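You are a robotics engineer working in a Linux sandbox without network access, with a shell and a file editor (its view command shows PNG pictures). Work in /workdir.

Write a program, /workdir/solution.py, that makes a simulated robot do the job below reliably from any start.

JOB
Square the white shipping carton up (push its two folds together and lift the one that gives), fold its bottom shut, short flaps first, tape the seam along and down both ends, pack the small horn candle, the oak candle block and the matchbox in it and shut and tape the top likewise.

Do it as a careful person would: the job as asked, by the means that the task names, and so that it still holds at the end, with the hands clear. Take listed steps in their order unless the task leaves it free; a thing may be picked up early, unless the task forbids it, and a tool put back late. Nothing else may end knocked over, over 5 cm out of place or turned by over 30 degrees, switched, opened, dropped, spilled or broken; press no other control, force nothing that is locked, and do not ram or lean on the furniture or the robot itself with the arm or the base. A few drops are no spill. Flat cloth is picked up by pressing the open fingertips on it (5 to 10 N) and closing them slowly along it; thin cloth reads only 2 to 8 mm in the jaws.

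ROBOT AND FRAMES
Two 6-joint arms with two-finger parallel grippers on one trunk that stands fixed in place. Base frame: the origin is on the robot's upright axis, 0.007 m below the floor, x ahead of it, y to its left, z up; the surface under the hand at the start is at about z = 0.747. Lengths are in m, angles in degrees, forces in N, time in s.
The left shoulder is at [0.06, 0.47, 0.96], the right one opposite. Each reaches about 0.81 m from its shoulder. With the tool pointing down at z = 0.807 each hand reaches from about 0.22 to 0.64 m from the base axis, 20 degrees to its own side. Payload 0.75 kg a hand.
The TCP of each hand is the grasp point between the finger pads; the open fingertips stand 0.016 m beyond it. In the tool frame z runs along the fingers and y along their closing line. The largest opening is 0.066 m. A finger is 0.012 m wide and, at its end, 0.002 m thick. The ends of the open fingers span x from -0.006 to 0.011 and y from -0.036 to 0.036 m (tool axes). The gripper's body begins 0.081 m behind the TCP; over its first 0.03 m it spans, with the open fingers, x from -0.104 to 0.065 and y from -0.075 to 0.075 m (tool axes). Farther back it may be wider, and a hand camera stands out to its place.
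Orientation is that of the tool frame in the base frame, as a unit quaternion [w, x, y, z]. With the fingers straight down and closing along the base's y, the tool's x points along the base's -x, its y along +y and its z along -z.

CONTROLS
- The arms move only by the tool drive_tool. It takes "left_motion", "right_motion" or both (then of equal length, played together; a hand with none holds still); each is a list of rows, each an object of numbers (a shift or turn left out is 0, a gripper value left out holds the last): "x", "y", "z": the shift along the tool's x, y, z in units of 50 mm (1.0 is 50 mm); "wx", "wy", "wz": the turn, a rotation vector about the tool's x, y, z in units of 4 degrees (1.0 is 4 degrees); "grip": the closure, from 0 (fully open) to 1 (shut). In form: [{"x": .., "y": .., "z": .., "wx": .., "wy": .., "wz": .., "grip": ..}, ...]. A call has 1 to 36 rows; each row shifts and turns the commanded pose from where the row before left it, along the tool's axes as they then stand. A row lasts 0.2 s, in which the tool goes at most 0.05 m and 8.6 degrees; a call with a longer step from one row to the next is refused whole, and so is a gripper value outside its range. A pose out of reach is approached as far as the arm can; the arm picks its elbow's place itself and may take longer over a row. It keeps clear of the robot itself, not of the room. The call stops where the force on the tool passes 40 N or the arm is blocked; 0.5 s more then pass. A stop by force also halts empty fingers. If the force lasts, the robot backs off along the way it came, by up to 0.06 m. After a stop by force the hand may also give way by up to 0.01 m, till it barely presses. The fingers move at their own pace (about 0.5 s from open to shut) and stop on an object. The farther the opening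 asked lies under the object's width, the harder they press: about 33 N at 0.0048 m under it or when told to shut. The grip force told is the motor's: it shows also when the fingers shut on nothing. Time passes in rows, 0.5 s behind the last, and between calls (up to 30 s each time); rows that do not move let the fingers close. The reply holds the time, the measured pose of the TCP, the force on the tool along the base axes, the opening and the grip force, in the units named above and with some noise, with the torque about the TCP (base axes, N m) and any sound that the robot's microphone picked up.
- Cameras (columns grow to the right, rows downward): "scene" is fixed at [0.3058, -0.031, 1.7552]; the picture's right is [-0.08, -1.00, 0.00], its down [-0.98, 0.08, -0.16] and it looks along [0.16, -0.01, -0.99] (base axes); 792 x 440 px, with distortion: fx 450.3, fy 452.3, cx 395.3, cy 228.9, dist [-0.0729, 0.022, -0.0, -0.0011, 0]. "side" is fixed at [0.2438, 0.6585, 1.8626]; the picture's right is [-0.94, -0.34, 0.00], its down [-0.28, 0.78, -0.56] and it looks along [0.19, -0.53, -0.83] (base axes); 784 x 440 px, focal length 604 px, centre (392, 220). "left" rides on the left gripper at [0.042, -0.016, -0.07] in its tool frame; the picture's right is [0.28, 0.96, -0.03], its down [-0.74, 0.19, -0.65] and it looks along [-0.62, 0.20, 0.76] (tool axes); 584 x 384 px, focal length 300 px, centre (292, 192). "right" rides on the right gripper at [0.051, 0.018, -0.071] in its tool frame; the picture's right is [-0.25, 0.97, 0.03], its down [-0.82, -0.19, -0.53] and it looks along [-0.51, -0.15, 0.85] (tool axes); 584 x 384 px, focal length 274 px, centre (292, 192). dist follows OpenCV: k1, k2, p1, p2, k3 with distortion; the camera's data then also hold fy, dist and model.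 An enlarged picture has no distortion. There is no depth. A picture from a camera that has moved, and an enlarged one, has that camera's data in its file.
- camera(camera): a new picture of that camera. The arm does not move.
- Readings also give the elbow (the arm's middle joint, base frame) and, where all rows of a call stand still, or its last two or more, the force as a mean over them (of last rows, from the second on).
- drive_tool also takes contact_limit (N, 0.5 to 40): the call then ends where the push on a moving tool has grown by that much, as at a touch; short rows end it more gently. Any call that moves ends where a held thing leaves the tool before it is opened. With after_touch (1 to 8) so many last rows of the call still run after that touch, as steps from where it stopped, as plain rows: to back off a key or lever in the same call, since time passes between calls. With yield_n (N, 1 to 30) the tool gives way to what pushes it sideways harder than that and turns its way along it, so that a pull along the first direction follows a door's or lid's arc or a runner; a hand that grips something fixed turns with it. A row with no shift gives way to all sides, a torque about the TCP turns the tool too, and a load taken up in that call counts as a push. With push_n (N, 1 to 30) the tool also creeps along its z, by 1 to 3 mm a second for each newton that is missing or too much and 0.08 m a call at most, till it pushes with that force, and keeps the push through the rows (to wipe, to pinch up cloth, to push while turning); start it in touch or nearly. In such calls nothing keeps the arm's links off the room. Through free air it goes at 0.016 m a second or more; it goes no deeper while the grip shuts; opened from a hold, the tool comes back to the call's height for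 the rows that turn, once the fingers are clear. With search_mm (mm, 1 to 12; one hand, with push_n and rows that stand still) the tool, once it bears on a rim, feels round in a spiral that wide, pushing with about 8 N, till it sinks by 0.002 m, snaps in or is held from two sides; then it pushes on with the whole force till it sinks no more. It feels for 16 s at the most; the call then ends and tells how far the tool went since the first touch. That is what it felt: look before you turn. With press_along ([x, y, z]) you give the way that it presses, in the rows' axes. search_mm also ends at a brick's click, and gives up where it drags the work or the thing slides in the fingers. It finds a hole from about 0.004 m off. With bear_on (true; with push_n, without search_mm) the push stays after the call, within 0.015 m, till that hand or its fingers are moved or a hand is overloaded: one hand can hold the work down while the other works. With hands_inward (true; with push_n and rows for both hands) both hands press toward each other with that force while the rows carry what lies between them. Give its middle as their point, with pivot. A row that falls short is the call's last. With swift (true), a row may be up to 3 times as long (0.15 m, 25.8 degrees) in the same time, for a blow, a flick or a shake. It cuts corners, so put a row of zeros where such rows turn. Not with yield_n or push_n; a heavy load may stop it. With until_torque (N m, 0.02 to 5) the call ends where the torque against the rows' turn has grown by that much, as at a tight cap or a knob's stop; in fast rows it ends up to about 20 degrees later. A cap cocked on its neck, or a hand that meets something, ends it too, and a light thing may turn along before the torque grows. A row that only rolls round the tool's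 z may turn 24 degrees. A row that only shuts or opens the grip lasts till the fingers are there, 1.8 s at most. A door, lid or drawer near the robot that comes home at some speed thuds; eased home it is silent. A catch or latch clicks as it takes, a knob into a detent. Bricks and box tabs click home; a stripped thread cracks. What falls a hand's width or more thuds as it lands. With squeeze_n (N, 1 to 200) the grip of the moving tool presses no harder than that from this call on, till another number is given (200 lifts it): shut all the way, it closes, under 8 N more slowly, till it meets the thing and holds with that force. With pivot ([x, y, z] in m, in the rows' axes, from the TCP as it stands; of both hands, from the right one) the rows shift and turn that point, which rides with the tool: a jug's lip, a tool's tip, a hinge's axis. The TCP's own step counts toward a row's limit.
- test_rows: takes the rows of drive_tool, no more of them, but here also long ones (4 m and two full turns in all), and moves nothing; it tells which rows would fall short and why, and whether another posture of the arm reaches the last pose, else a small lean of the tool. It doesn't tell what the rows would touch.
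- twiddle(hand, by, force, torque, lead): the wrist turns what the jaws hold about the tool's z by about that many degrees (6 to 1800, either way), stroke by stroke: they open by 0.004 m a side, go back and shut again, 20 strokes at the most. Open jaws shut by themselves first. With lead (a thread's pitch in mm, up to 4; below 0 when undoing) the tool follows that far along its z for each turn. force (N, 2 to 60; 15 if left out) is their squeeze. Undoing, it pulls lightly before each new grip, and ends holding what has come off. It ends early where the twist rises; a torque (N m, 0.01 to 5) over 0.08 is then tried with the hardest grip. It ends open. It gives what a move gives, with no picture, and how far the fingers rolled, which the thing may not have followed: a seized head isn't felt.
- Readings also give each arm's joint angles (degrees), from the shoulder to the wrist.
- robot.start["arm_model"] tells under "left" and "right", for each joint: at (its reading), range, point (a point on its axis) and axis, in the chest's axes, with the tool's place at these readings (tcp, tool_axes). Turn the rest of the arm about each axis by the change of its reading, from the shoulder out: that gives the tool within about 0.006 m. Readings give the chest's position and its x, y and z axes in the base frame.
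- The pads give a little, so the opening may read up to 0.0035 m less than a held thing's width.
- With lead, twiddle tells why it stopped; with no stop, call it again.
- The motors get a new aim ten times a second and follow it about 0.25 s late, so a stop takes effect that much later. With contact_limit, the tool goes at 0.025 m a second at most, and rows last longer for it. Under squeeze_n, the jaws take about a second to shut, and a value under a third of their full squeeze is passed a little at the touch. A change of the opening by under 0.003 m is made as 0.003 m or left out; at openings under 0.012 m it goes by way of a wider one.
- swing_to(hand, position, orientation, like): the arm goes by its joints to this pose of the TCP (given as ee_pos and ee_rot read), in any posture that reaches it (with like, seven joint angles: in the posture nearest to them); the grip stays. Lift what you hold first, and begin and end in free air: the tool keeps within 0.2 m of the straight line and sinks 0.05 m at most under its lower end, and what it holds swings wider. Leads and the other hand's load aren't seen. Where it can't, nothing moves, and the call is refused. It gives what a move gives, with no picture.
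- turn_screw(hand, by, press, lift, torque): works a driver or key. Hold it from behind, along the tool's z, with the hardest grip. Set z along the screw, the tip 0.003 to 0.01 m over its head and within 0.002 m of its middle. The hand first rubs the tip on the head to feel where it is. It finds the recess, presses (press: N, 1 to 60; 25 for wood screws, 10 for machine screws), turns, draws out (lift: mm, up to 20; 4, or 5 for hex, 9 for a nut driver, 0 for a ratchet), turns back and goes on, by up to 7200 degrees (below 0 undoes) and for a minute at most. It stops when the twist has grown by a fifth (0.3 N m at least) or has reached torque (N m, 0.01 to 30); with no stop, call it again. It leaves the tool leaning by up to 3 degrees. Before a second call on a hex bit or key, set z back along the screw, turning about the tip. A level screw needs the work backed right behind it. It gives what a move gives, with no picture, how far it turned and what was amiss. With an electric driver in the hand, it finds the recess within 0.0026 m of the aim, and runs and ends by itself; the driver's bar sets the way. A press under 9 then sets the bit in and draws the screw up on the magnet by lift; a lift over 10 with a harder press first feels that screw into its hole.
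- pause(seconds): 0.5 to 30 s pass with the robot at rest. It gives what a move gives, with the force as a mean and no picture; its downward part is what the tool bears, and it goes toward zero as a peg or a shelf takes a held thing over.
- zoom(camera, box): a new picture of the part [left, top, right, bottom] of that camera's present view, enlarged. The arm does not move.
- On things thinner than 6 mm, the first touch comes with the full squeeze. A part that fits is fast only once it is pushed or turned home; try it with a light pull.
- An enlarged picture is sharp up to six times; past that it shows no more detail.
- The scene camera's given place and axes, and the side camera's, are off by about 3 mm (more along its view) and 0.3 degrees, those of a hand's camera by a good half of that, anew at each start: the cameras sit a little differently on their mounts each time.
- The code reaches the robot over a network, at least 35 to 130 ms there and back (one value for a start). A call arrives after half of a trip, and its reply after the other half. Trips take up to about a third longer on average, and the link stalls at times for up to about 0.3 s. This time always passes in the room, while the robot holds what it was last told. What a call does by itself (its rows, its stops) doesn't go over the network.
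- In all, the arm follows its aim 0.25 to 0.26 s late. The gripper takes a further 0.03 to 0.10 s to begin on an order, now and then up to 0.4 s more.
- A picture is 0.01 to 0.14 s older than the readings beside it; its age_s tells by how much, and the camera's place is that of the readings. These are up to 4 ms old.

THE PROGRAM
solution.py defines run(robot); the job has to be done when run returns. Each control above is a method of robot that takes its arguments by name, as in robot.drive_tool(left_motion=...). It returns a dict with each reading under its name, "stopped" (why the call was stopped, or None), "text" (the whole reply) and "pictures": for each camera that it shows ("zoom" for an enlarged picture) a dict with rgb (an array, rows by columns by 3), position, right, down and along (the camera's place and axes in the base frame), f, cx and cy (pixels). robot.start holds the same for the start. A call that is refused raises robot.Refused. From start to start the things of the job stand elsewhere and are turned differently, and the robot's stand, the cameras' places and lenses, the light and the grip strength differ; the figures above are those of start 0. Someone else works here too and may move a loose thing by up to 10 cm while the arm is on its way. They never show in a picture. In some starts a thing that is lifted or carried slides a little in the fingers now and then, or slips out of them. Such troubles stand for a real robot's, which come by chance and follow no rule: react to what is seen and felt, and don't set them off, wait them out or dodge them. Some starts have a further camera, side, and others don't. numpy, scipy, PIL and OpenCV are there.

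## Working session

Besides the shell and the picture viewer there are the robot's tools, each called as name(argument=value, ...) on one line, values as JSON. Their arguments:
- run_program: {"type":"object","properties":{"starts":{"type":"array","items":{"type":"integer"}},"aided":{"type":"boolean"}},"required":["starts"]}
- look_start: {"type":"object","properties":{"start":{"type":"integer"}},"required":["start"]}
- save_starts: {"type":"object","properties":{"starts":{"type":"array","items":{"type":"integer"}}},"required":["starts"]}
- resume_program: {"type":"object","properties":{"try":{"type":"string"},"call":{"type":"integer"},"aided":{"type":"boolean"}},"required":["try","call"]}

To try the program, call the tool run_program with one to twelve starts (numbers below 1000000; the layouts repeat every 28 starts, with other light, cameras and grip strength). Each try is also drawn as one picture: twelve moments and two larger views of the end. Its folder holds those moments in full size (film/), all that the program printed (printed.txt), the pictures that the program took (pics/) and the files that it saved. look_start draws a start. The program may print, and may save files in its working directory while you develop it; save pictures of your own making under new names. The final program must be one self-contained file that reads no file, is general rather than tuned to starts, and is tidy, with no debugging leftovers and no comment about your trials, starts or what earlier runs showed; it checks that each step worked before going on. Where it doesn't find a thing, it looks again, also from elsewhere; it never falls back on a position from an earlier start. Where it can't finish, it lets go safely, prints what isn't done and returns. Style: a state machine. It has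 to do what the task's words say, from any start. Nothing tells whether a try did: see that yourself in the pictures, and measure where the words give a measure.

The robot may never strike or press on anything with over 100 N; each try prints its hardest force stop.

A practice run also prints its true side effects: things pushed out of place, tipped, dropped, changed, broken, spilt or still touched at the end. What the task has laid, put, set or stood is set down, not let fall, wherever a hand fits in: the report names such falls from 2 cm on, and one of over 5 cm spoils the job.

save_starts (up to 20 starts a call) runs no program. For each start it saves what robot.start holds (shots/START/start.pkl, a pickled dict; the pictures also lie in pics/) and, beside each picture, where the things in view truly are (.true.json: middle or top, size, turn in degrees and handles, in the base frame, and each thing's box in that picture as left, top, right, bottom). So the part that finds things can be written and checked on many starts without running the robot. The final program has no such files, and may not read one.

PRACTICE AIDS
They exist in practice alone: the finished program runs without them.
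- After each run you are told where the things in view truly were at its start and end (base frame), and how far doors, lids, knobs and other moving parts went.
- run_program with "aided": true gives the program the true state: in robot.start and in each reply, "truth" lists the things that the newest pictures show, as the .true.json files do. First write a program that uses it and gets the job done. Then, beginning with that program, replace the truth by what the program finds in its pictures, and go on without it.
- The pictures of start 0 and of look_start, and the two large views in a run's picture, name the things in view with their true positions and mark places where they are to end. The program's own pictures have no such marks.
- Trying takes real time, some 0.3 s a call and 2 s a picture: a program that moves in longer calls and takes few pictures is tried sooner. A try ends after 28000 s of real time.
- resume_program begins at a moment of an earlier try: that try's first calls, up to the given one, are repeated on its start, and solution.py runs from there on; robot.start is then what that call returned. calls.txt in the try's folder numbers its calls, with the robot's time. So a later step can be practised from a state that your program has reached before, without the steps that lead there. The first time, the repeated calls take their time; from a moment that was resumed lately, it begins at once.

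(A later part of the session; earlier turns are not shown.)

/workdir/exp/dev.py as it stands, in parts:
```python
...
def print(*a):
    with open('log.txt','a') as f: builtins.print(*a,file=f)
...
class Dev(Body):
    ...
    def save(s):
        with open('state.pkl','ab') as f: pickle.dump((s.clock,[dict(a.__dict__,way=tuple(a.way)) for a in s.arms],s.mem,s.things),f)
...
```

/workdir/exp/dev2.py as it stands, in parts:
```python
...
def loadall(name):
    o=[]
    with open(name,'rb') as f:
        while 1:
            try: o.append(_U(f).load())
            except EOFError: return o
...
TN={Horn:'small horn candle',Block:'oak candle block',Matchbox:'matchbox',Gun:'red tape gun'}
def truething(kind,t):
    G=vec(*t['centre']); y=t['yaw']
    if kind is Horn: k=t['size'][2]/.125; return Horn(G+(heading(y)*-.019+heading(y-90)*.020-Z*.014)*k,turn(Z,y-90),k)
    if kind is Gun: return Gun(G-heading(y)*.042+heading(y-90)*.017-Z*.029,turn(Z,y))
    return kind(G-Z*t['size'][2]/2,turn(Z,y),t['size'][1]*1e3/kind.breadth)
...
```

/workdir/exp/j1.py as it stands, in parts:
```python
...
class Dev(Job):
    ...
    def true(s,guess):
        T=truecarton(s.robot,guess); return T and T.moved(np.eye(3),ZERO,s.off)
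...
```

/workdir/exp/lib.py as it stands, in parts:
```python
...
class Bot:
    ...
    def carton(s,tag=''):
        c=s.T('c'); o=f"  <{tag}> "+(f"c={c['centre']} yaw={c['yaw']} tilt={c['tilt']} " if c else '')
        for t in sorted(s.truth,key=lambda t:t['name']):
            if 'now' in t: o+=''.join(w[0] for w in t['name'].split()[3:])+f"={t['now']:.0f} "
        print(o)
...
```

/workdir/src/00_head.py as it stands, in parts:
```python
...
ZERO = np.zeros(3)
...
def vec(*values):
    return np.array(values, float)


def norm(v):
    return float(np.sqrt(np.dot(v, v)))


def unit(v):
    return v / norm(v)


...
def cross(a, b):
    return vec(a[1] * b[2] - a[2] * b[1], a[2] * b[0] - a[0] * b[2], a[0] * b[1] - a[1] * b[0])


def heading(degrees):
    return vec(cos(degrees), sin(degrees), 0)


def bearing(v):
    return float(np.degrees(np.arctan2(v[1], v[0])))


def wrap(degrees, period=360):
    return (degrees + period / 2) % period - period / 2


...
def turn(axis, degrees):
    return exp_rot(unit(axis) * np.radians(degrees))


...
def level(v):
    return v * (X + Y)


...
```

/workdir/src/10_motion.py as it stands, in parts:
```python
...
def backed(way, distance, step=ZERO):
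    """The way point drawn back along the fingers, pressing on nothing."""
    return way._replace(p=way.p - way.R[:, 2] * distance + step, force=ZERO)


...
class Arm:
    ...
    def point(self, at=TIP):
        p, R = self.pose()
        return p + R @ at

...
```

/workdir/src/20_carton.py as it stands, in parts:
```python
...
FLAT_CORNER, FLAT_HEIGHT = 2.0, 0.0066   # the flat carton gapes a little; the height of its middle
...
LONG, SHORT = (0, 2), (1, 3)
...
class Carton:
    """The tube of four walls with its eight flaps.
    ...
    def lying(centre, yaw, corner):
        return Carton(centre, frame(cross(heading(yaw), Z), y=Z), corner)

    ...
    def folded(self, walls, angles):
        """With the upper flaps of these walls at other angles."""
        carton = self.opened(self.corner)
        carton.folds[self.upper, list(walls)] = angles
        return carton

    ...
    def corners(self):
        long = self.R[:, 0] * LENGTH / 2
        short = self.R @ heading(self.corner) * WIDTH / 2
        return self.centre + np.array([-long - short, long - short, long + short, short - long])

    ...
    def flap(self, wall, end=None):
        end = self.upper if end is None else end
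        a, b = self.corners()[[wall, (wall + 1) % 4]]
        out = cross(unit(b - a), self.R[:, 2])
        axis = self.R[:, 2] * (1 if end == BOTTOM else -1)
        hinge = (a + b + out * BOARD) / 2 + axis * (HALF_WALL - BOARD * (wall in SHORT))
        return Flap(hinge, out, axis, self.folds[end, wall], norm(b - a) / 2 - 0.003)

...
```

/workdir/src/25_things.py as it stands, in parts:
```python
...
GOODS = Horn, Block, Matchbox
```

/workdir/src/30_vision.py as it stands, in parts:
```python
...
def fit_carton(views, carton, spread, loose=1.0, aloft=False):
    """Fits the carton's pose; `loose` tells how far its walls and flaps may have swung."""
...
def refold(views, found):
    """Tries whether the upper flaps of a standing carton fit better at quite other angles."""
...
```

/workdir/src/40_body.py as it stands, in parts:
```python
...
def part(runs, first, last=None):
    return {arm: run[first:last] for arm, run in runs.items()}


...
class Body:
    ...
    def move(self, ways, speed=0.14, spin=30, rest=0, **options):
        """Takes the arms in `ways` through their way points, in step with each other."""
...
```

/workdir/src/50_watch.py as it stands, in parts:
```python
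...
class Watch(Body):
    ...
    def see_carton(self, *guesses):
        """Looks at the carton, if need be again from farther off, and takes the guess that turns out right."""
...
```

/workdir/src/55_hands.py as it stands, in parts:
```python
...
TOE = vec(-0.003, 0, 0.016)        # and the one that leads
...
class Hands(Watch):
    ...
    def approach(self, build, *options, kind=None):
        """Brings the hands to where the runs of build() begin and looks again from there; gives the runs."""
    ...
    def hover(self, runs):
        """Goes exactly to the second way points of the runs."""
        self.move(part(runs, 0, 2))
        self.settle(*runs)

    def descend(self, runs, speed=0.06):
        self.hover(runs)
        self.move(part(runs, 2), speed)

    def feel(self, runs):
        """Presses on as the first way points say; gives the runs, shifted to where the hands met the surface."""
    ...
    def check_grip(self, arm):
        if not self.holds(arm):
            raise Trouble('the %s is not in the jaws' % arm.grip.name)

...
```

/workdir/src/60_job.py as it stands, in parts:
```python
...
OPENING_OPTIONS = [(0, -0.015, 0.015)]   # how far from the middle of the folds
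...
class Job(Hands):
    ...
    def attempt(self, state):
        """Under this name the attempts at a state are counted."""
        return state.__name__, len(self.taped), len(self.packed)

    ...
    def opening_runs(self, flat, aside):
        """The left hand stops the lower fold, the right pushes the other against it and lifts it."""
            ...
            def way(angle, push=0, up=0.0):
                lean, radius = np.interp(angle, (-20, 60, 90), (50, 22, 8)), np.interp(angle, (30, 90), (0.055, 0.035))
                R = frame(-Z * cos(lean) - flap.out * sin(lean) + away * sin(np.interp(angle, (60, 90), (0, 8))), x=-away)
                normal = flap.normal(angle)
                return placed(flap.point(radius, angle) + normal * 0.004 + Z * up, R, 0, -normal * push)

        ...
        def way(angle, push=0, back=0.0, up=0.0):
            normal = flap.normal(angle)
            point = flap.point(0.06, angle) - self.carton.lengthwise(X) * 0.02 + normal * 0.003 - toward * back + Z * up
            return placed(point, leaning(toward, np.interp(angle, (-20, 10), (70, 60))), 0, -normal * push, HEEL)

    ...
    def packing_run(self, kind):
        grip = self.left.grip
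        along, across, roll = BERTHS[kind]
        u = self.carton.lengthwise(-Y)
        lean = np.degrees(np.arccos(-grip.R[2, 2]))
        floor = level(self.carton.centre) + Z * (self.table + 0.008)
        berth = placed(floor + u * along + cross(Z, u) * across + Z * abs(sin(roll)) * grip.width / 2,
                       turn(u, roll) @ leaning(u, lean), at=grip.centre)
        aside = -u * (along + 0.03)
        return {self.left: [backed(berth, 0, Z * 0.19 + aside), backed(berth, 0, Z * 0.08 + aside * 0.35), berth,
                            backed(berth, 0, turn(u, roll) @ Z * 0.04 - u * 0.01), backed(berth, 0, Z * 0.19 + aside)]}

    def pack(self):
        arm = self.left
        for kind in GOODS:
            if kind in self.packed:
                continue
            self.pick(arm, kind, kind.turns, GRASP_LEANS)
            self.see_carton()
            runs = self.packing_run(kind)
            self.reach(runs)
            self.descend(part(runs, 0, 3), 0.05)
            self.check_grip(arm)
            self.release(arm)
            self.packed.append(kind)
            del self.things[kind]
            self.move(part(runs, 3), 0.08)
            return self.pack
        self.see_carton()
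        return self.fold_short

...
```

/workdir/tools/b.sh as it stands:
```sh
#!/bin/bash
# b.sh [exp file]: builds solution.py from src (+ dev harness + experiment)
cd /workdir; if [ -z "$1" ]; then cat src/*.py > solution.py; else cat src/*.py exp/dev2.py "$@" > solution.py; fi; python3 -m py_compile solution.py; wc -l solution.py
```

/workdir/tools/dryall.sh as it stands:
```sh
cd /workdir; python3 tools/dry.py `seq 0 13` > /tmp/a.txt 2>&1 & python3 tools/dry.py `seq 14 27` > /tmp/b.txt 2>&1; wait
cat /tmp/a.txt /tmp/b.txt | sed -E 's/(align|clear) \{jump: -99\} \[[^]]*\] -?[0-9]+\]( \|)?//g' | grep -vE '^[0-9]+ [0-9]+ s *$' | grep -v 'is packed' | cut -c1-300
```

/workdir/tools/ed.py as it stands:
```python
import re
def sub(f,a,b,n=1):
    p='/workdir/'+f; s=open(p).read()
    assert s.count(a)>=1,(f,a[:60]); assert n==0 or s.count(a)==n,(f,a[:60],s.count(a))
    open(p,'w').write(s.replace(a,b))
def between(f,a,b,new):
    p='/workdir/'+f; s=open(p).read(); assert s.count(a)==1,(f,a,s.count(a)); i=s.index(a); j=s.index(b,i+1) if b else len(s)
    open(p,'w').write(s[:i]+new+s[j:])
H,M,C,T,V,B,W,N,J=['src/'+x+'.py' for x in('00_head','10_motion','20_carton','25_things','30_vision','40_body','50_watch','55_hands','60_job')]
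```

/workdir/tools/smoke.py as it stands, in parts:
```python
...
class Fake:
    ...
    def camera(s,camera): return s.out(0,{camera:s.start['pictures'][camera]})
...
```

```bash
cd /workdir; ls runs/059_start170 runs/059_start170/film; ls runs/059_start170/pics | tail -50 | tr '\n' ' '; sed -n 560,620p runs/059_start170/calls.txt | cut -c1-110
```

```text
runs/059_start170:
calls.txt
film
film.png
pics
printed.txt
solution.py

runs/059_start170/film:
00_0s.png
01_40s.png
02_63s.png
03_115s.png
04_154s.png
05_241s.png
06_301s.png
07_449s.png
08_556s.png
09_764s.png
10_895s.png
11_1037s.png
631_right.json 631_right.png 632_left.json 632_left.png 633_zoom.json 633_zoom.png 634_zoom.json 634_zoom.png 637_right.json 637_right.png 638_zoom.json 638_zoom.png 639_zoom.json 639_zoom.png 651_right.json 651_right.png 652_left.json 652_left.png 653_zoom.json 653_zoom.png 654_zoom.json 654_zoom.png 657_right.json 657_right.png 658_zoom.json 658_zoom.png 659_zoom.json 659_zoom.png 672_right.json 672_right.png 673_left.json 673_left.png 674_zoom.json 674_zoom.png 675_zoom.json 675_zoom.png 678_right.json 678_right.png 679_zoom.json 679_zoom.png 680_zoom.json 680_zoom.png 692_right.json 692_right.png 693_left.json 693_left.png 694_zoom.json 694_zoom.png 695_zoom.json 695_zoom.png 560 923.6 s zoom
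561 929.3 s drive_tool
562 933.1 s drive_tool
563 934.1 s pause
564 934.2 s camera
565 934.3 s camera
566 934.3 s zoom
567 934.4 s zoom
568 935.9 s drive_tool
569 936.8 s drive_tool
570 940.9 s drive_tool
571 941.6 s swing_to
572 942.4 s swing_to
573 943.2 s swing_to
574 944.0 s swing_to
575 945.1 s drive_tool
576 946.9 s drive_tool
577 948.1 s drive_tool
578 949.9 s drive_tool
579 953.5 s drive_tool
580 956.7 s drive_tool
581 957.8 s pause
582 957.8 s camera
583 957.9 s camera
584 958.0 s zoom
585 958.0 s zoom
586 963.9 s drive_tool
587 965.0 s pause
588 965.1 s camera
589 965.1 s zoom
590 965.2 s zoom
591 966.6 s drive_tool
592 968.2 s drive_tool
593 969.4 s drive_tool
594 970.2 s swing_to
595 970.9 s swing_to
596 971.9 s drive_tool
597 973.1 s drive_tool
598 974.9 s drive_tool
599 978.5 s drive_tool
600 979.2 s drive_tool
601 980.3 s pause
602 980.3 s camera
603 980.4 s camera
604 980.5 s zoom
605 980.5 s zoom
606 986.5 s drive_tool
607 987.5 s pause
608 987.6 s camera
609 987.7 s zoom
610 987.7 s zoom
611 989.2 s drive_tool
612 990.7 s drive_tool
613 991.9 s drive_tool
614 992.7 s swing_to
615 993.5 s swing_to
616 994.4 s drive_tool
617 995.8 s drive_tool
618 997.5 s drive_tool
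619 1001.2 s drive_tool
620 1001.9 s drive_tool
```

```bash
cd /workdir && ls runs/059_start170/pics | grep png | tail -50 | head -26 | tr '\n' ' '; cat > tools/pp.py <<'EOF'
import sys,glob,cv2,numpy as np
run=sys.argv[1]; ims=[]
for n in sys.argv[3:]:
    f=glob.glob(f'/workdir/runs/{run}/pics/{int(n):03d}_*.png')[0]; im=cv2.resize(cv2.imread(f),(500,300),interpolation=cv2.INTER_AREA); cv2.putText(im,f.split('/')[-1],(2,12),0,.45,(0,255,255)); ims.append(im)
c=int(sys.argv[2]); ims+=[ims[0]*0]*(-len(ims)%c)
cv2.imwrite('/workdir/v/a.jpg',np.vstack([np.hstack(ims[i:i+c]) for i in range(0,len(ims),c)]),[1,92])
EOF
```

```text
548_zoom.png 549_zoom.png 561_left.png 562_right.png 563_zoom.png 564_zoom.png 569_left.png 570_right.png 571_zoom.png 572_zoom.png 580_right.png 581_left.png 582_zoom.png 583_zoom.png 590_right.png 591_zoom.png 592_zoom.png 605_right.png 606_left.png 607_zoom.png 608_zoom.png 612_left.png 613_right.png 614_zoom.png 615_zoom.png 631_right.png 
```

```bash
cd /workdir && python3 tools/pp.py 059_start170 3 571 582 583 607 608 612 613 633 634
```

```text
(no output)
```

View /workdir/v/a.jpg

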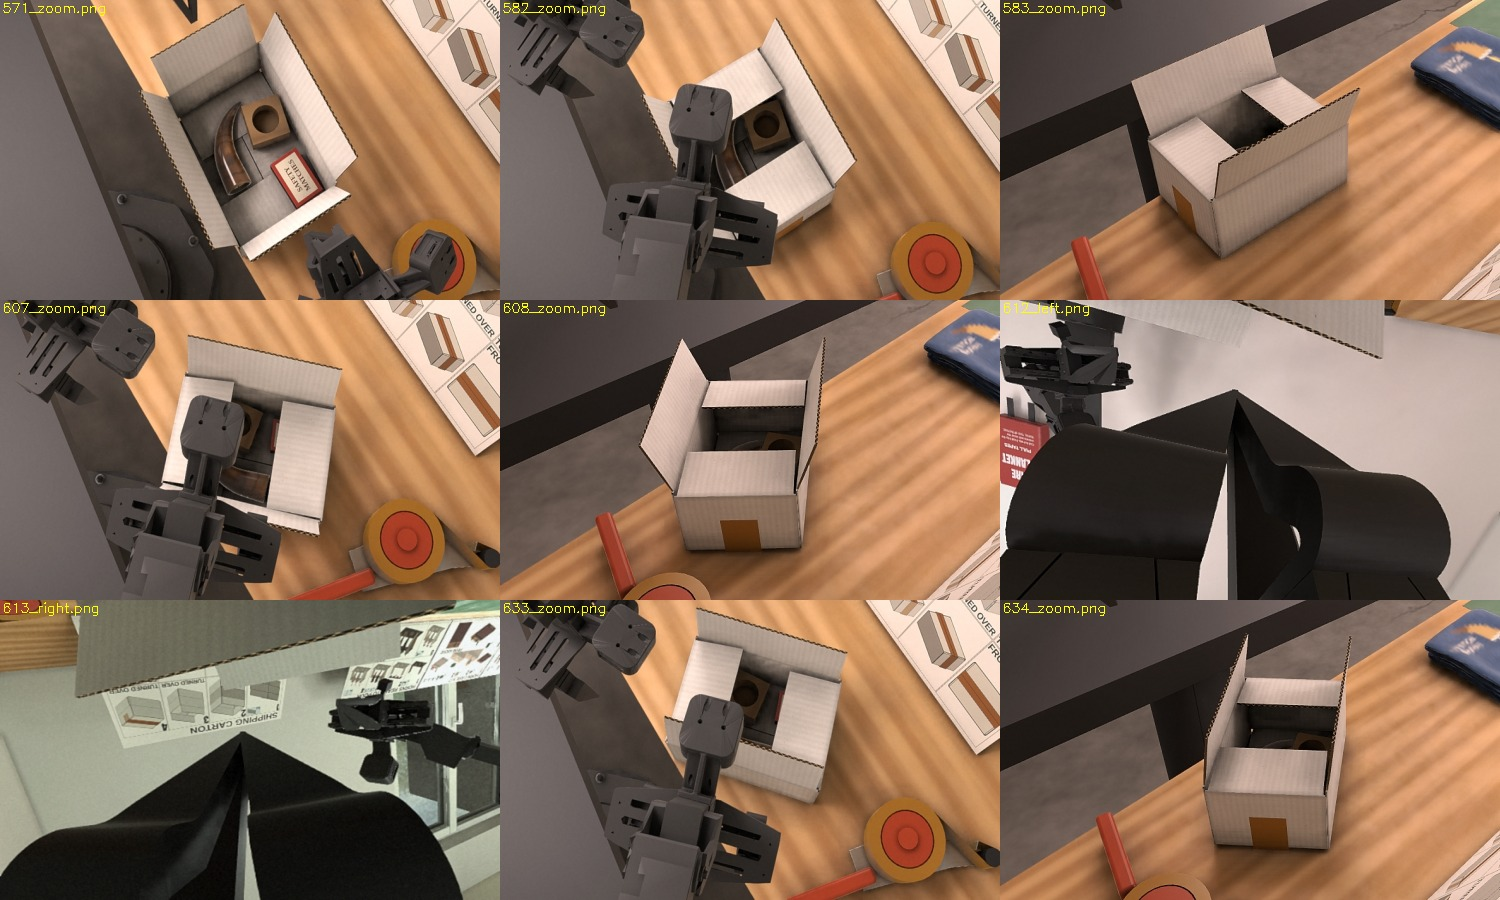

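```bash
cd /workdir && ls runs/059_start170/pics | grep zoom.png | tail -40 | head -22 | tr '\n' ' '; cat > /tmp/a.py <<'EOF'
exec(open('/workdir/tools/env.py').read())
import re
# where the goods ended, in the carton's frame, in aided runs
for d in sorted(glob.glob('/workdir/runs/05[0-8]_start*')):
    if not os.path.exists(d+'/rec.pkl'): continue
    fs=[f for f in glob.glob(d+'/state_*_pack_*')]
    if len(fs)<4: continue
    L=loadall(d+'/rec.pkl'); T={}; out=[]; last=None
    n0=min(int(f.split('state_')[1].split('_')[0]) for f in fs); n1=max(int(f.split('state_')[1].split('_')[0]) for f in fs)+10
    for i,(nm,kw,r) in enumerate(L[:n1]):
        for t in r.get('truth') or []: T[t['name']]=t
        c=T.get('white shipping carton inside')
        if i>n0 and c and nm=='zoom':
            o=vec(*c.get('centre',c.get('top'))); u=heading(c['yaw']); u*=-np.sign(u[1]); row=[]
            for k in GOODS:
                t=truething(k,T[TN[k]]); v=t.centre-o
                if norm(v)<.12: row.append((int(v@u*1e3),int(v@cross(Z,u)*1e3),int(wrap(bearing(t.R[:,0])-bearing(u),k.symmetry))))
            if row and row!=last: out.append(row); last=row
    print(d[-12:],' | '.join(' '.join('%d,%d,%d'%x for x in r) for r in out))
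EOF
python3 /tmp/a.py
```

```text
473_zoom.png 480_zoom.png 490_zoom.png 491_zoom.png 504_zoom.png 505_zoom.png 511_zoom.png 512_zoom.png 521_zoom.png 522_zoom.png 532_zoom.png 538_zoom.png 548_zoom.png 549_zoom.png 563_zoom.png 564_zoom.png 571_zoom.png 572_zoom.png 582_zoom.png 583_zoom.png 591_zoom.png 592_zoom.png 051_start117 -3,-35,7 | -3,-35,7 -12,32,0 | -4,-39,4 -11,32,0 60,43,4
053_start114 -3,-37,-5 | -4,-36,-5 -12,32,-2 | -3,-36,-5 -12,32,-2 59,41,3
053_start117 5,-46,8 | 5,-45,8 -9,33,2 | 6,-45,8 -9,31,2 63,42,1
058_start140 -2,-30,12 | -1,-32,11 -11,35,2 | -2,-47,-5 -10,32,2 60,37,7
058_start141 -5,-37,-4 | -6,-37,-5 -13,32,-1 | -5,-37,-5 -13,31,-1 62,40,1
058_start146 0,-34,10 | 0,-34,10 -9,37,1 | 0,-40,2 -9,37,-3 58,43,10
058_start147 -2,-44,1 | -2,-43,1 -8,33,1 | -2,-43,0 -8,32,0 66,40,1
058_start148 -2,-43,0 | -1,-43,0 -8,36,2 | -1,-43,-1 -8,36,2 63,40,2
058_start149 -3,-36,0 | -3,-36,0 -13,32,2 | -4,-38,-2 -14,33,-4 65,38,7
```

```bash
cd /workdir && python3 tools/pp.py 059_start170 3 503 510 511 521 548 563
```

```text
(no output)
```

View /workdir/v/a.jpg

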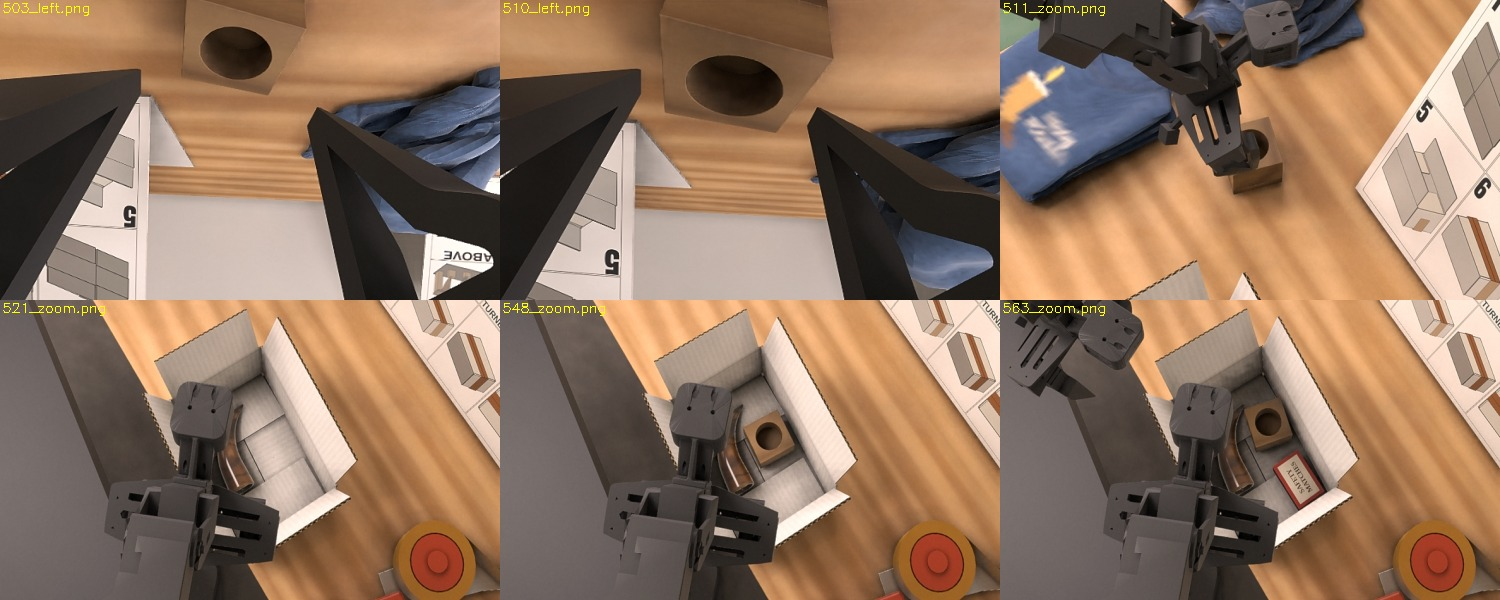

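```bash
cd /workdir && cat > /tmp/e.py <<'EOF'
exec(open('/workdir/tools/ed.py').read())
sub(J,"""        return {self.left: [backed(berth, 0, Z * 0.19 + aside), backed(berth, 0, Z * 0.08 + aside * 0.35), berth,
                            backed(berth, 0, turn(u, roll) @ Z * 0.04 - u * 0.01), backed(berth, 0, Z * 0.19 + aside)]}
""","""        steps = Z * 0.19 + aside, Z * 0.08 + aside * 0.2, Z * 0.035, ZERO, turn(u, roll) @ Z * 0.04 - u * 0.006, Z * 0.19 + aside
        return {self.left: [backed(berth, 0, step) for step in steps]}
""")
sub(J,"""            self.descend(part(runs, 0, 3), 0.05)
            self.check_grip(arm)""","""            self.descend(part(runs, 0, 4), 0.05)
            self.check_grip(arm)""")
sub(J,"""            self.move(part(runs, 3), 0.08)
            return self.pack""","""            self.move(part(runs, 4), 0.08)
            return self.pack""")
EOF
python3 /tmp/e.py; cat > /tmp/a.py <<'EOF'
exec(open('/workdir/tools/env.py').read())
L=[l for l in loadall('/workdir/runs/058_start147/sights.pkl') if l[1]=='see' and l[0] in('fold_short','fold_long') and l[4]]
def refold2(views, found):
    for walls, angle in itertools.product([LONG, SHORT, *zip(LONG + SHORT)], (-20, 10, 40, 65, 88)):
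        if all(abs(angle - found.shape.flap(wall).angle) > 14 for wall in walls):
            other = fit_carton(views, found.shape.folded(walls, angle), 0.012)
            if other.support > found.support + 0.025: found = other
    return found
for st,_,views,g,T,f,tab in L[-4:]:
  for w,d in ((0,0),(0,-32),(2,-32),(2,25),(1,-25)):
    G=f.folded([w],f.flap(w).angle+d); a=fit_carton(views,G,.02); t0=time.time(); b=refold(views,a); t1=time.time(); c=refold2(views,a); t2=time.time()
    e=lambda x:(round(float(x.support),2),(x.shape.folds-T.folds)[T.upper].round().astype(int).tolist())
    print(st,T.folds[T.upper].round().astype(int),w,d,e(a),e(b),e(c),round(t1-t0,1),round(t2-t1,1))
EOF
python3 /tmp/a.py
```

```text
fold_long [53 90 53 90] 0 0 (0.64, [0, 0, 0, 1]) (0.64, [0, 0, 0, 1]) (0.67, [0, 0, 0, -80]) 2.1 3.8
fold_long [53 90 53 90] 0 -32 (0.51, [-21, 0, 0, 1]) (0.63, [0, 0, 0, 1]) (0.66, [0, 0, 0, -80]) 2.3 4.0
fold_long [53 90 53 90] 2 -32 (0.55, [0, 0, -40, -1]) (0.65, [0, 0, 0, 1]) (0.67, [0, 0, 0, -80]) 1.9 3.6
fold_long [53 90 53 90] 2 25 (0.64, [0, 0, 0, 1]) (0.64, [0, 0, 0, 1]) (0.67, [0, 0, 0, -80]) 2.1 3.9
fold_long [53 90 53 90] 1 -25 (0.59, [0, -18, 0, 1]) (0.62, [0, -4, 0, -99]) (0.68, [0, 0, 0, -80]) 2.4 3.7
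fold_short [-21  93 -22  92] 0 0 (0.7, [0, 0, 0, 0]) (0.7, [0, 0, 0, 0]) (0.7, [0, 0, 0, 0]) 2.1 4.1
fold_short [-21  93 -22  92] 0 -32 (0.57, [-24, 0, 0, 0]) (0.7, [0, 0, 0, 0]) (0.7, [0, 0, 0, 0]) 2.3 4.3
fold_short [-21  93 -22  92] 2 -32 (0.57, [0, 1, -17, 1]) (0.7, [0, 0, 0, 0]) (0.7, [0, 0, 0, 0]) 2.3 4.5
fold_short [-21  93 -22  92] 2 25 (0.56, [0, 0, 14, 0]) (0.7, [0, 0, 0, 0]) (0.7, [0, 0, 0, 0]) 2.3 4.4
fold_short [-21  93 -22  92] 1 -25 (0.7, [0, 0, 0, 0]) (0.7, [0, 0, 0, 0]) (0.7, [0, 0, 0, 0]) 2.1 4.1
fold_long [-21  93 -22  92] 0 0 (0.69, [0, 1, 0, 0]) (0.69, [0, 1, 0, 0]) (0.69, [0, 1, 0, 0]) 2.0 4.2
fold_long [-21  93 -22  92] 0 -32 (0.53, [-14, 1, 0, 0]) (0.69, [0, 1, 0, 0]) (0.7, [0, 1, 0, 0]) 2.2 4.0
fold_long [-21  93 -22  92] 2 -32 (0.48, [0, 1, -38, 0]) (0.69, [0, 1, 0, 0]) (0.69, [0, 1, 0, 0]) 2.2 4.0
fold_long [-21  93 -22  92] 2 25 (0.69, [0, 1, 0, 0]) (0.69, [0, 1, 0, 0]) (0.69, [0, 1, 0, 0]) 2.0 3.9
fold_long [-21  93 -22  92] 1 -25 (0.69, [0, 1, 0, 0]) (0.69, [0, 1, 0, 0]) (0.69, [0, 1, 0, 0]) 1.9 3.9
fold_long [53 92 53 91] 0 0 (0.64, [0, 0, 0, -1]) (0.64, [0, 0, 0, -1]) (0.64, [0, 0, 0, -1]) 2.0 3.4
fold_long [53 92 53 91] 0 -32 (0.5, [-49, 0, 0, -1]) (0.64, [0, 0, 0, -1]) (0.65, [0, 0, 0, -1]) 1.8 3.3
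fold_long [53 92 53 91] 2 -32 (0.5, [1, 0, -23, 0]) (0.65, [0, 0, 0, -1]) (0.64, [0, 0, 0, -1]) 2.1 3.6
fold_long [53 92 53 91] 2 25 (0.64, [0, 0, 0, -1]) (0.64, [0, 0, 0, -1]) (0.64, [0, 0, 0, -1]) 2.0 3.4
fold_long [53 92 53 91] 1 -25 (0.57, [0, -18, 0, -1]) (0.64, [0, 0, 0, -1]) (0.65, [0, 0, 0, -1]) 2.2 3.5
```

```bash
cd /workdir && cat > /tmp/a.py <<'EOF'
exec(open('/workdir/tools/env.py').read())
# for each candidate refold, record the change of support and of supported strokes, and whether it is nearer the truth
rows=[]
rng=np.random.default_rng(0)
for s in sys.argv[1:]:
  L=[l for l in loadall(f'/workdir/runs/058_start{s}/sights.pkl') if l[1]=='see' and l[0] in('fold_short','fold_long','flare','turn_over') and l[4]]
  for st,_,views,g,T,f,tab in L:
    w=rng.integers(4); d=rng.choice([0,0,-35,30,-60]); G=f.folded([w],f.flap(w).angle+d); a=fit_carton(views,G,.02)
    for wall in range(4):
      for ang in (-20,10,45,88):
        if abs(ang-a.shape.flap(wall).angle)<15: continue
        o=fit_carton(views,a.shape.folded([wall],ang),.012)
        e=lambda x: abs(x.shape.flap(wall).angle-T.flap(wall).angle)
        rows.append((o.support-a.support,(o.support*o.count-a.support*a.count)/a.count,e(a),e(o)))
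np.save(f'/tmp/rf{sys.argv[1]}.npy',rows)
EOF
python3 /tmp/a.py 140 141 146 & python3 /tmp/a.py 147 148 149; wait; python3 -c "
import numpy as np
np.set_printoptions(precision=3,suppress=True,linewidth=150)
r=np.vstack([np.load('/tmp/rf140.npy'),np.load('/tmp/rf147.npy')])
good=(r[:,2]>12)&(r[:,3]<5); bad=(r[:,3]>12)&(r[:,3]>r[:,2]+8)
print(len(r),good.sum(),bad.sum())
for w in (0,.3,.5,.7,1):
    s=r[:,0]*(1-w)+r[:,1]*w; print(w,'good',np.sort(s[good])[:8],'bad',np.sort(s[bad&(r[:,2]<8)])[-5:])
"
```

```text
753 32 611
0 good [0.005 0.021 0.027 0.05  0.055 0.062 0.064 0.073] bad [0.067 0.068 0.07  0.088 0.104]
0.3 good [0.008 0.017 0.023 0.036 0.044 0.048 0.049 0.074] bad [0.096 0.111 0.117 0.129 0.148]
0.5 good [0.01  0.015 0.02  0.025 0.027 0.038 0.045 0.056] bad [0.13  0.136 0.151 0.168 0.177]
0.7 good [0.006 0.012 0.013 0.017 0.018 0.027 0.027 0.041] bad [0.155 0.164 0.191 0.205 0.207]
1 good [-0.023 -0.018  0.004  0.008  0.009  0.012  0.014  0.016] bad [0.184 0.215 0.249 0.252 0.265]
```

```bash
cd /workdir && echo "probe stop_square" > exp/aid.txt && tools/b.sh exp/j1.py && python3 tools/smoke.py 3 && bash tools/dryall.sh; cat tools/lg.sh
```

```text
2472 solution.py
15 lines
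158 t183   felt [15.0, 15.0]
171 t227  see [ 430 -161  782] y-67 th26 [0 0 0 0 0 0 0 0] 0.90/300 
171 t227 stand_up
198 t258  see [375 -85 872] y-85 th22 [ 0  0 -3  0  0  0  0  0] 0.90/300 
198 t258 END

#!/bin/bash
# lg.sh RUN [start..]: the notable lines of the logs
cd /workdir; r=$1; shift; for d in $(if [ $# = 0 ]; then ls -d runs/${r}_start*; else for s in $@; do echo runs/${r}_start$s; done; fi); do echo "== $d"; grep -vE "heard: (rip|snap)|  see |^[0-9]+ t[0-9]+ [a-z_]+$| flat " $d/log.txt | cut -c1-${W:-200}; grep -E "^[0-9]+ t[0-9]+ [a-z_]+$" $d/log.txt | awk '{printf "%s:%s ",$1,$3}'; echo; done
```

run_program(starts=[173,185], aided=true)

```text
start 173: the program ran to its end; ended at 513 s after 286 calls; force stops 0; side effects: none; picture: runs/060_start173/film.png
truly, at the start (base frame, m): white shipping carton middle [0.432, -0.222, 0.74], turned -107.0 degrees; small horn candle middle [0.349, 0.006, 0.752], turned 110.0 degrees; white shipping carton inside top [0.389, -0.209, 0.817], turned -107.0 degrees; oak candle block middle [0.508, -0.013, 0.757], turned 51.0 degrees; matchbox middle [0.592, -0.078, 0.75], turned 90.0 degrees; white shipping carton back wall middle [0.387, -0.365, 0.749], turned to 178.0 degrees (shut 90.0, open 0.0); folded blue t-shirt middle [0.424, 0.188, 0.769], turned -95.0 degrees; white shipping carton back bottom flap middle [0.302, -0.338, 0.749], turned to 0.0 degrees (shut 90.0, open 0.0); white shipping carton back top flap middle [0.471, -0.392, 0.749], turned to 0.0 degrees (shut 90.0, open 0.0); white shipping carton left bottom flap middle [0.361, -0.163, 0.746], turned to 0.0 degrees (shut 90.0, open 0.0); folded blue t-shirt middle [0.434, 0.191, 0.748], turned -97.0 degrees; white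 shipping carton front bottom flap middle [0.347, -0.195, 0.74], turned to 0.0 degrees (shut 90.0, open 0.0); white shipping carton left wall middle [0.442, -0.189, 0.746], turned to 2.0 degrees (shut 90.0, open 0.0); white shipping carton front top flap middle [0.517, -0.249, 0.74], turned to 0.0 degrees (shut 90.0, open 0.0); white shipping carton left top flap middle [0.523, -0.214, 0.746], turned to 0.0 degrees (shut 90.0, open 0.0); red tape gun middle [0.42, -0.58, 0.767], turned -36.0 degrees
truly, at the end (base frame, m): white shipping carton middle [0.442, -0.1, 0.74], turned -87.0 degrees; small horn candle middle [0.457, 0.577, 0.752], turned 89.0 degrees; white shipping carton inside top [0.398, -0.102, 0.817], turned -87.0 degrees; oak candle block middle [0.475, 0.431, 0.757], turned 0.0 degrees; matchbox middle [0.493, 0.682, 0.75], turned 0.0 degrees; white shipping carton back bottom flap middle [0.359, -0.236, 0.816], turned to 0.0 degrees (shut 90.0, open 0.0); white shipping carton back wall middle [0.448, -0.232, 0.816], turned to 151.2 degrees (shut 90.0, open 0.0); white shipping carton right bottom flap middle [0.365, -0.281, 0.776], turned to 0.0 degrees (shut 90.0, open 0.0); white shipping carton right wall middle [0.45, -0.277, 0.776], turned to 28.8 degrees (shut 90.0, open 0.0); white shipping carton back top flap middle [0.537, -0.228, 0.816], turned to 0.5 degrees (shut 90.0, open 0.0); white shipping carton right top flap middle [0.535, -0.273, 0.776], turned to -0.1 degrees (shut 90.0, open 0.0); red tape gun middle [0.42, -0.58, 0.767], turned -36.0 degrees; folded blue t-shirt middle [0.424, 0.188, 0.769], turned -95.0 degrees; folded blue t-shirt middle [0.434, 0.191, 0.748], turned -97.0 degrees; carton leaflet middle [0.726, -0.339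, 0.871], turned -98.0 degrees; white shipping carton front bottom flap middle [0.354, -0.104, 0.74], turned to 0.2 degrees (shut 90.0, open 0.0)
truly, parts that move: white shipping carton back wall turns from 90 (shut) to 0 (open) degrees: 178 at the start, 108.7 to 178 on the way, 151.2 at the end; white shipping carton back bottom flap turns from 90 (shut) to 0 (open) degrees: 0 at the start, 0 to 0 on the way, 0 at the end; white shipping carton back top flap turns from 90 (shut) to 0 (open) degrees: 0 at the start, 0 to 0.5 on the way, 0.5 at the end; white shipping carton left bottom flap turns from 90 (shut) to 0 (open) degrees: 0 at the start, 0 to 0.4 on the way, 0.4 at the end; white shipping carton front bottom flap turns from 90 (shut) to 0 (open) degrees: 0 at the start, 0 to 0.2 on the way, 0.2 at the end; white shipping carton left wall turns from 90 (shut) to 0 (open) degrees: 2 at the start, 2 to 71.3 on the way, 28.8 at the end; white shipping carton front top flap turns from 90 (shut) to 0 (open) degrees: 0 at the start, 0 to 0 on the way, 0 at the end; white shipping carton left top flap turns from 90 (shut) to 0 (open) degrees: 0 at the start, 0 to 0 on the way, 0 at the end
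Not done: shutting and taping the bottom, packing the horn candle, packing the candle block, packing the matchbox, shutting and taping the top

start 185: the program ran to its end; ended at 343 s after 203 calls; force stops 0; side effects: none; picture: runs/060_start185/film.png
truly, at the start (base frame, m): white shipping carton middle [0.393, -0.178, 0.741], turned 7.0 degrees; small horn candle middle [0.458, 0.003, 0.753], turned 132.0 degrees; white shipping carton inside top [0.398, -0.223, 0.818], turned 7.0 degrees; oak candle block middle [0.392, 0.144, 0.757], turned -20.0 degrees; matchbox middle [0.588, 0.098, 0.751], turned 36.0 degrees; red tape gun middle [0.465, -0.411, 0.768], turned -7.0 degrees; white shipping carton left top flap middle [0.348, -0.098, 0.748], turned to 0.0 degrees (shut 90.0, open 0.0); white shipping carton front top flap middle [0.382, -0.09, 0.741], turned to -0.0 degrees (shut 90.0, open 0.0); white shipping carton back bottom flap middle [0.553, -0.248, 0.75], turned to 0.0 degrees (shut 90.0, open 0.0); white shipping carton front bottom flap middle [0.404, -0.266, 0.741], turned to -0.0 degrees (shut 90.0, open 0.0); white shipping carton left bottom flap middle [0.368, -0.267, 0.748], turned to 0.0 degrees (shut 90.0, open 0.0); white shipping carton back top flap middle [0.531, -0.072, 0.75], turned to 0.0 degrees (shut 90.0, open 0.0); white shipping carton back wall middle [0.542, -0.16, 0.75], turned to 178.0 degrees (shut 90.0, open 0.0); white shipping carton left wall middle [0.358, -0.183, 0.748], turned to 2.0 degrees (shut 90.0, open 0.0); folded blue t-shirt middle [0.452, 0.291, 0.771], turned -92.0 degrees; white shipping carton right top flap middle [0.566, -0.071, 0.744], turned to -0.0 degrees (shut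 90.0, open 0.0)
truly, at the end (base frame, m): white shipping carton middle [0.323, -0.051, 0.866], turned -85.0 degrees; small horn candle middle [0.457, 0.582, 0.753], turned 94.0 degrees; white shipping carton inside top [0.399, -0.044, 0.91], turned -85.0 degrees; oak candle block middle [0.494, 0.684, 0.757], turned -91.0 degrees; matchbox middle [0.627, 0.514, 0.751], turned 9.0 degrees; white shipping carton left bottom flap middle [0.368, 0.006, 0.951], turned to 0.0 degrees (shut 90.0, open 0.0); white shipping carton front bottom flap middle [0.323, -0.051, 0.955], turned to 0.0 degrees (shut 90.0, open 0.0); white shipping carton right bottom flap middle [0.385, -0.216, 0.951], turned to -0.1 degrees (shut 90.0, open 0.0); white shipping carton back bottom flap middle [0.431, -0.159, 0.955], turned to -1.2 degrees (shut 90.0, open 0.0); white shipping carton left wall middle [0.368, 0.006, 0.866], turned to 38.5 degrees (shut 90.0, open 0.0); white shipping carton right wall middle [0.385, -0.216, 0.866], turned to 38.5 degrees (shut 90.0, open 0.0); white shipping carton back wall middle [0.43, -0.159, 0.866], turned to 141.5 degrees (shut 90.0, open 0.0); white shipping carton left top flap middle [0.368, 0.006, 0.781], turned to -0.8 degrees (shut 90.0, open 0.0); white shipping carton front top flap middle [0.324, -0.051, 0.777], turned to 1.4 degrees (shut 90.0, open 0.0); white shipping carton right top flap middle [0.385, -0.216, 0.781], turned to 0.2 degrees (shut 90.0, open 0.0); white shipping carton back top flap middle [0.43, -0.159, 0.777], turned to 0.0 degrees (shut 90.0, open 0.0)
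truly, parts that move: white shipping carton left top flap turns from 90 (shut) to 0 (open) degrees: 0 at the start, -0.8 to 0.5 on the way, -0.8 at the end; white shipping carton front top flap turns from 90 (shut) to 0 (open) degrees: -0 at the start, -0.1 to 2.4 on the way, 1.4 at the end; white shipping carton back bottom flap turns from 90 (shut) to 0 (open) degrees: 0 at the start, -7.6 to 0.5 on the way, -1.2 at the end; white shipping carton front bottom flap turns from 90 (shut) to 0 (open) degrees: -0 at the start, -0 to -0 on the way, 0 at the end; white shipping carton left bottom flap turns from 90 (shut) to 0 (open) degrees: 0 at the start, 0 to 0 on the way, 0 at the end; white shipping carton back top flap turns from 90 (shut) to 0 (open) degrees: 0 at the start, 0 to 0 on the way, 0 at the end; white shipping carton back wall turns from 90 (shut) to 0 (open) degrees: 178 at the start, 108 to 178 on the way, 141.5 at the end; white shipping carton left wall turns from 90 (shut) to 0 (open) degrees: 2 at the start, 2 to 72 on the way, 38.5 at the end
```

```bash
cd /workdir && for s in 173 185; do grep -v "  find\|heard" runs/060_start$s/log.txt | cut -c1-140 | sed -n '/align/,$p' | head -44; echo; done; ls runs/059_start185/pics | grep png | tail -42 | tr '\n' ' '
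```

```text
144 t220 align
166 t255  see [ 445 -172  745] y-89 th2 [0 0 0 0 0 0 0 0] 0.77/236 d[0 0 0] r[0 0 0] c-0 f[-1  0  0  0]
166 t255 align
166 t255 open_up
190 t312  see [ 443 -163  779] y-88 th29 [0 0 0 0 0 1 0 0] 0.78/237 d[ 0 -1  0] r[0 0 0] c0 f[0 0 0 0]
190 t312 align
190 t312 open_up
213 t367  see [ 443 -165  779] y-88 th29 [0 0 0 0 0 0 0 0] 0.77/243 d[0 0 0] r[0 0 0] c0 f[0 0 0 0]
213 t367 align
213 t367 open_up
213 t367   tight -4 [-0.015]
235 t422  see [ 444 -163  779] y-88 th29 [0 0 0 0 0 0 0 0] 0.77/238 d[0 0 0] r[0 0 0] c0 f[0 0 1 1]
235 t422 stand_up
235 t422   tight -3 [25, -12]
  ! 242 right hand out of reach, approached as far as the arm can: row 2 (row 2: the arm would meet the robot's body; short by 0.021 m and 1
244 t434 TROUBLE a pose was out of reach ['descend', 'hover', 'move', 'play', 'play']
244 t434 recover
256 t447  see [ 444 -163  779] y-88 th29 [0 0 0 0 0 0 0 0] 0.75/239 d[0 0 1] r[0 0 0] c0 f[0 0 0 1]
256 t447 align
256 t447 open_up
280 t502  see [ 444 -163  779] y-87 th29 [0 0 0 0 0 0 0 0] 0.76/241 d[0 0 0] r[0 0 0] c0 f[0 0 0 1]
280 t502 align
280 t502 give_up
286 t513 END

115 t186 align
133 t216  see [ 468 -130  746] y-49 th2 [0 0 0 0 0 0 0 0] 0.82/213 d[0 0 0] r[0 0 0] c0 f[0 0 0 0]
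133 t216 align
154 t250  see [ 471 -110  746] y-87 th2 [0 0 0 0 0 0 0 0] 0.84/212 d[ 0  0 -1] r[0 0 0] c0 f[1 0 0 0]
154 t250 align
154 t250 open_up
178 t308  see [ 468 -103  779] y-86 th29 [0 0 0 0 0 0 0 0] 0.83/219 d[0 0 0] r[0 0 0] c-0 f[0 0 0 0]
178 t308 stand_up
203 t343  see [ 374 -104  866] y-85 th38 [ 0  0 -1  0  1  0  0 -1] 0.70/198 d[-1  1  0] r[0 0 0] c-0 f[ 1  0  0 -1]
203 t343 END

162_zoom.png 163_zoom.png 170_left.png 171_right.png 172_zoom.png 173_zoom.png 183_left.png 184_right.png 185_zoom.png 186_zoom.png 191_left.png 192_right.png 193_zoom.png 194_zoom.png 207_right.png 208_left.png 209_zoom.png 210_zoom.png 215_left.png 216_right.png 217_zoom.png 218_zoom.png 231_right.png 232_left.png 233_zoom.png 234_zoom.png 239_left.png 240_right.png 241_zoom.png 242_zoom.png 255_right.png 256_left.png 257_zoom.png 258_zoom.png 263_left.png 264_right.png 265_zoom.png 266_zoom.png 279_right.png 280_left.png 281_zoom.png 282_zoom.png 
```

```bash
cd /workdir && sed -n 145,200p runs/059_start185/calls.txt | awk '{printf "%s:%s:%s ",$1,$2,substr($4,1,2)}'; python3 tools/pp.py 059_start185 3 186 210 234 258 282 266
```

```text
(no output)
```

View /workdir/v/a.jpg

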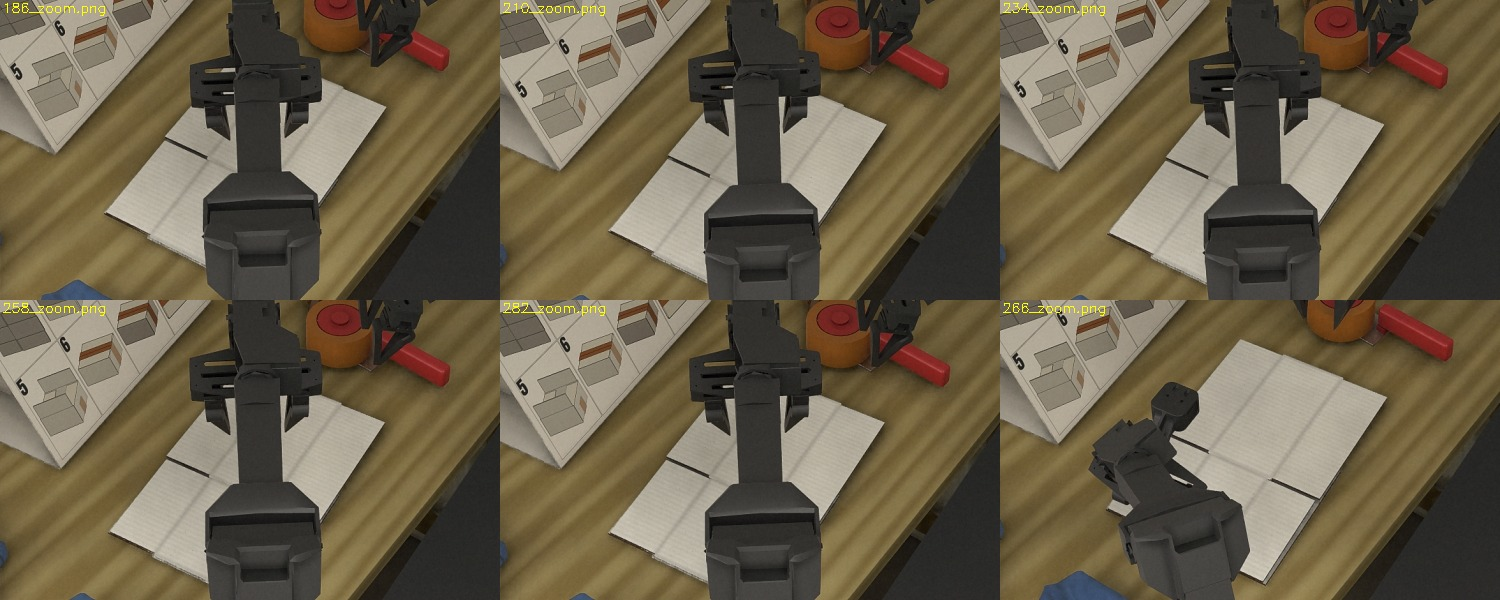

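```bash
cd /workdir && cat > exp/op.py <<'EOF'
s=job; s.see_carton(Carton.lying(vec(.47,-.11,s.table+FLAT_HEIGHT),-87,2)); s.attempts[s.attempt(s.open_up)]=1
entry = s.approach(lambda *option: s.opening_runs(s.carton, *option), *OPENING_OPTIONS)
s.hover(entry); runs = s.feel(part(entry, 2))
u=unit(level(s.carton.R[:,0])); O=level(s.carton.corners()[0])+Z*s.table; A=np.array([u,cross(Z,u),Z])
log('felt',[mm(runs[a][0].p-entry[a][2].p)[2] for a in s.arms])
def note(i):
    rec.camera(camera='scene'); T=s.true(s.carton)
    log(i,*[f'{((A@(a.point(TOE)-O))*1e3).round(1)} aim{((A@(a.way.p+a.way.R@TOE-O))*1e3).round(1)[[0,2]]} F{(A@a.force).round()}' for a in s.arms],T and (round(T.corner,1),((T.corners()-O)@A.T*1e3).round(1)[:3,2].tolist()))
note(0)
for i in range(1,10):
    s.move(part(runs,i,i+1),.015 if i<3 else .006 if i<8 else .03); note(i)
EOF
echo "x_op" > exp/aid.txt
```

```text
(no output)
```

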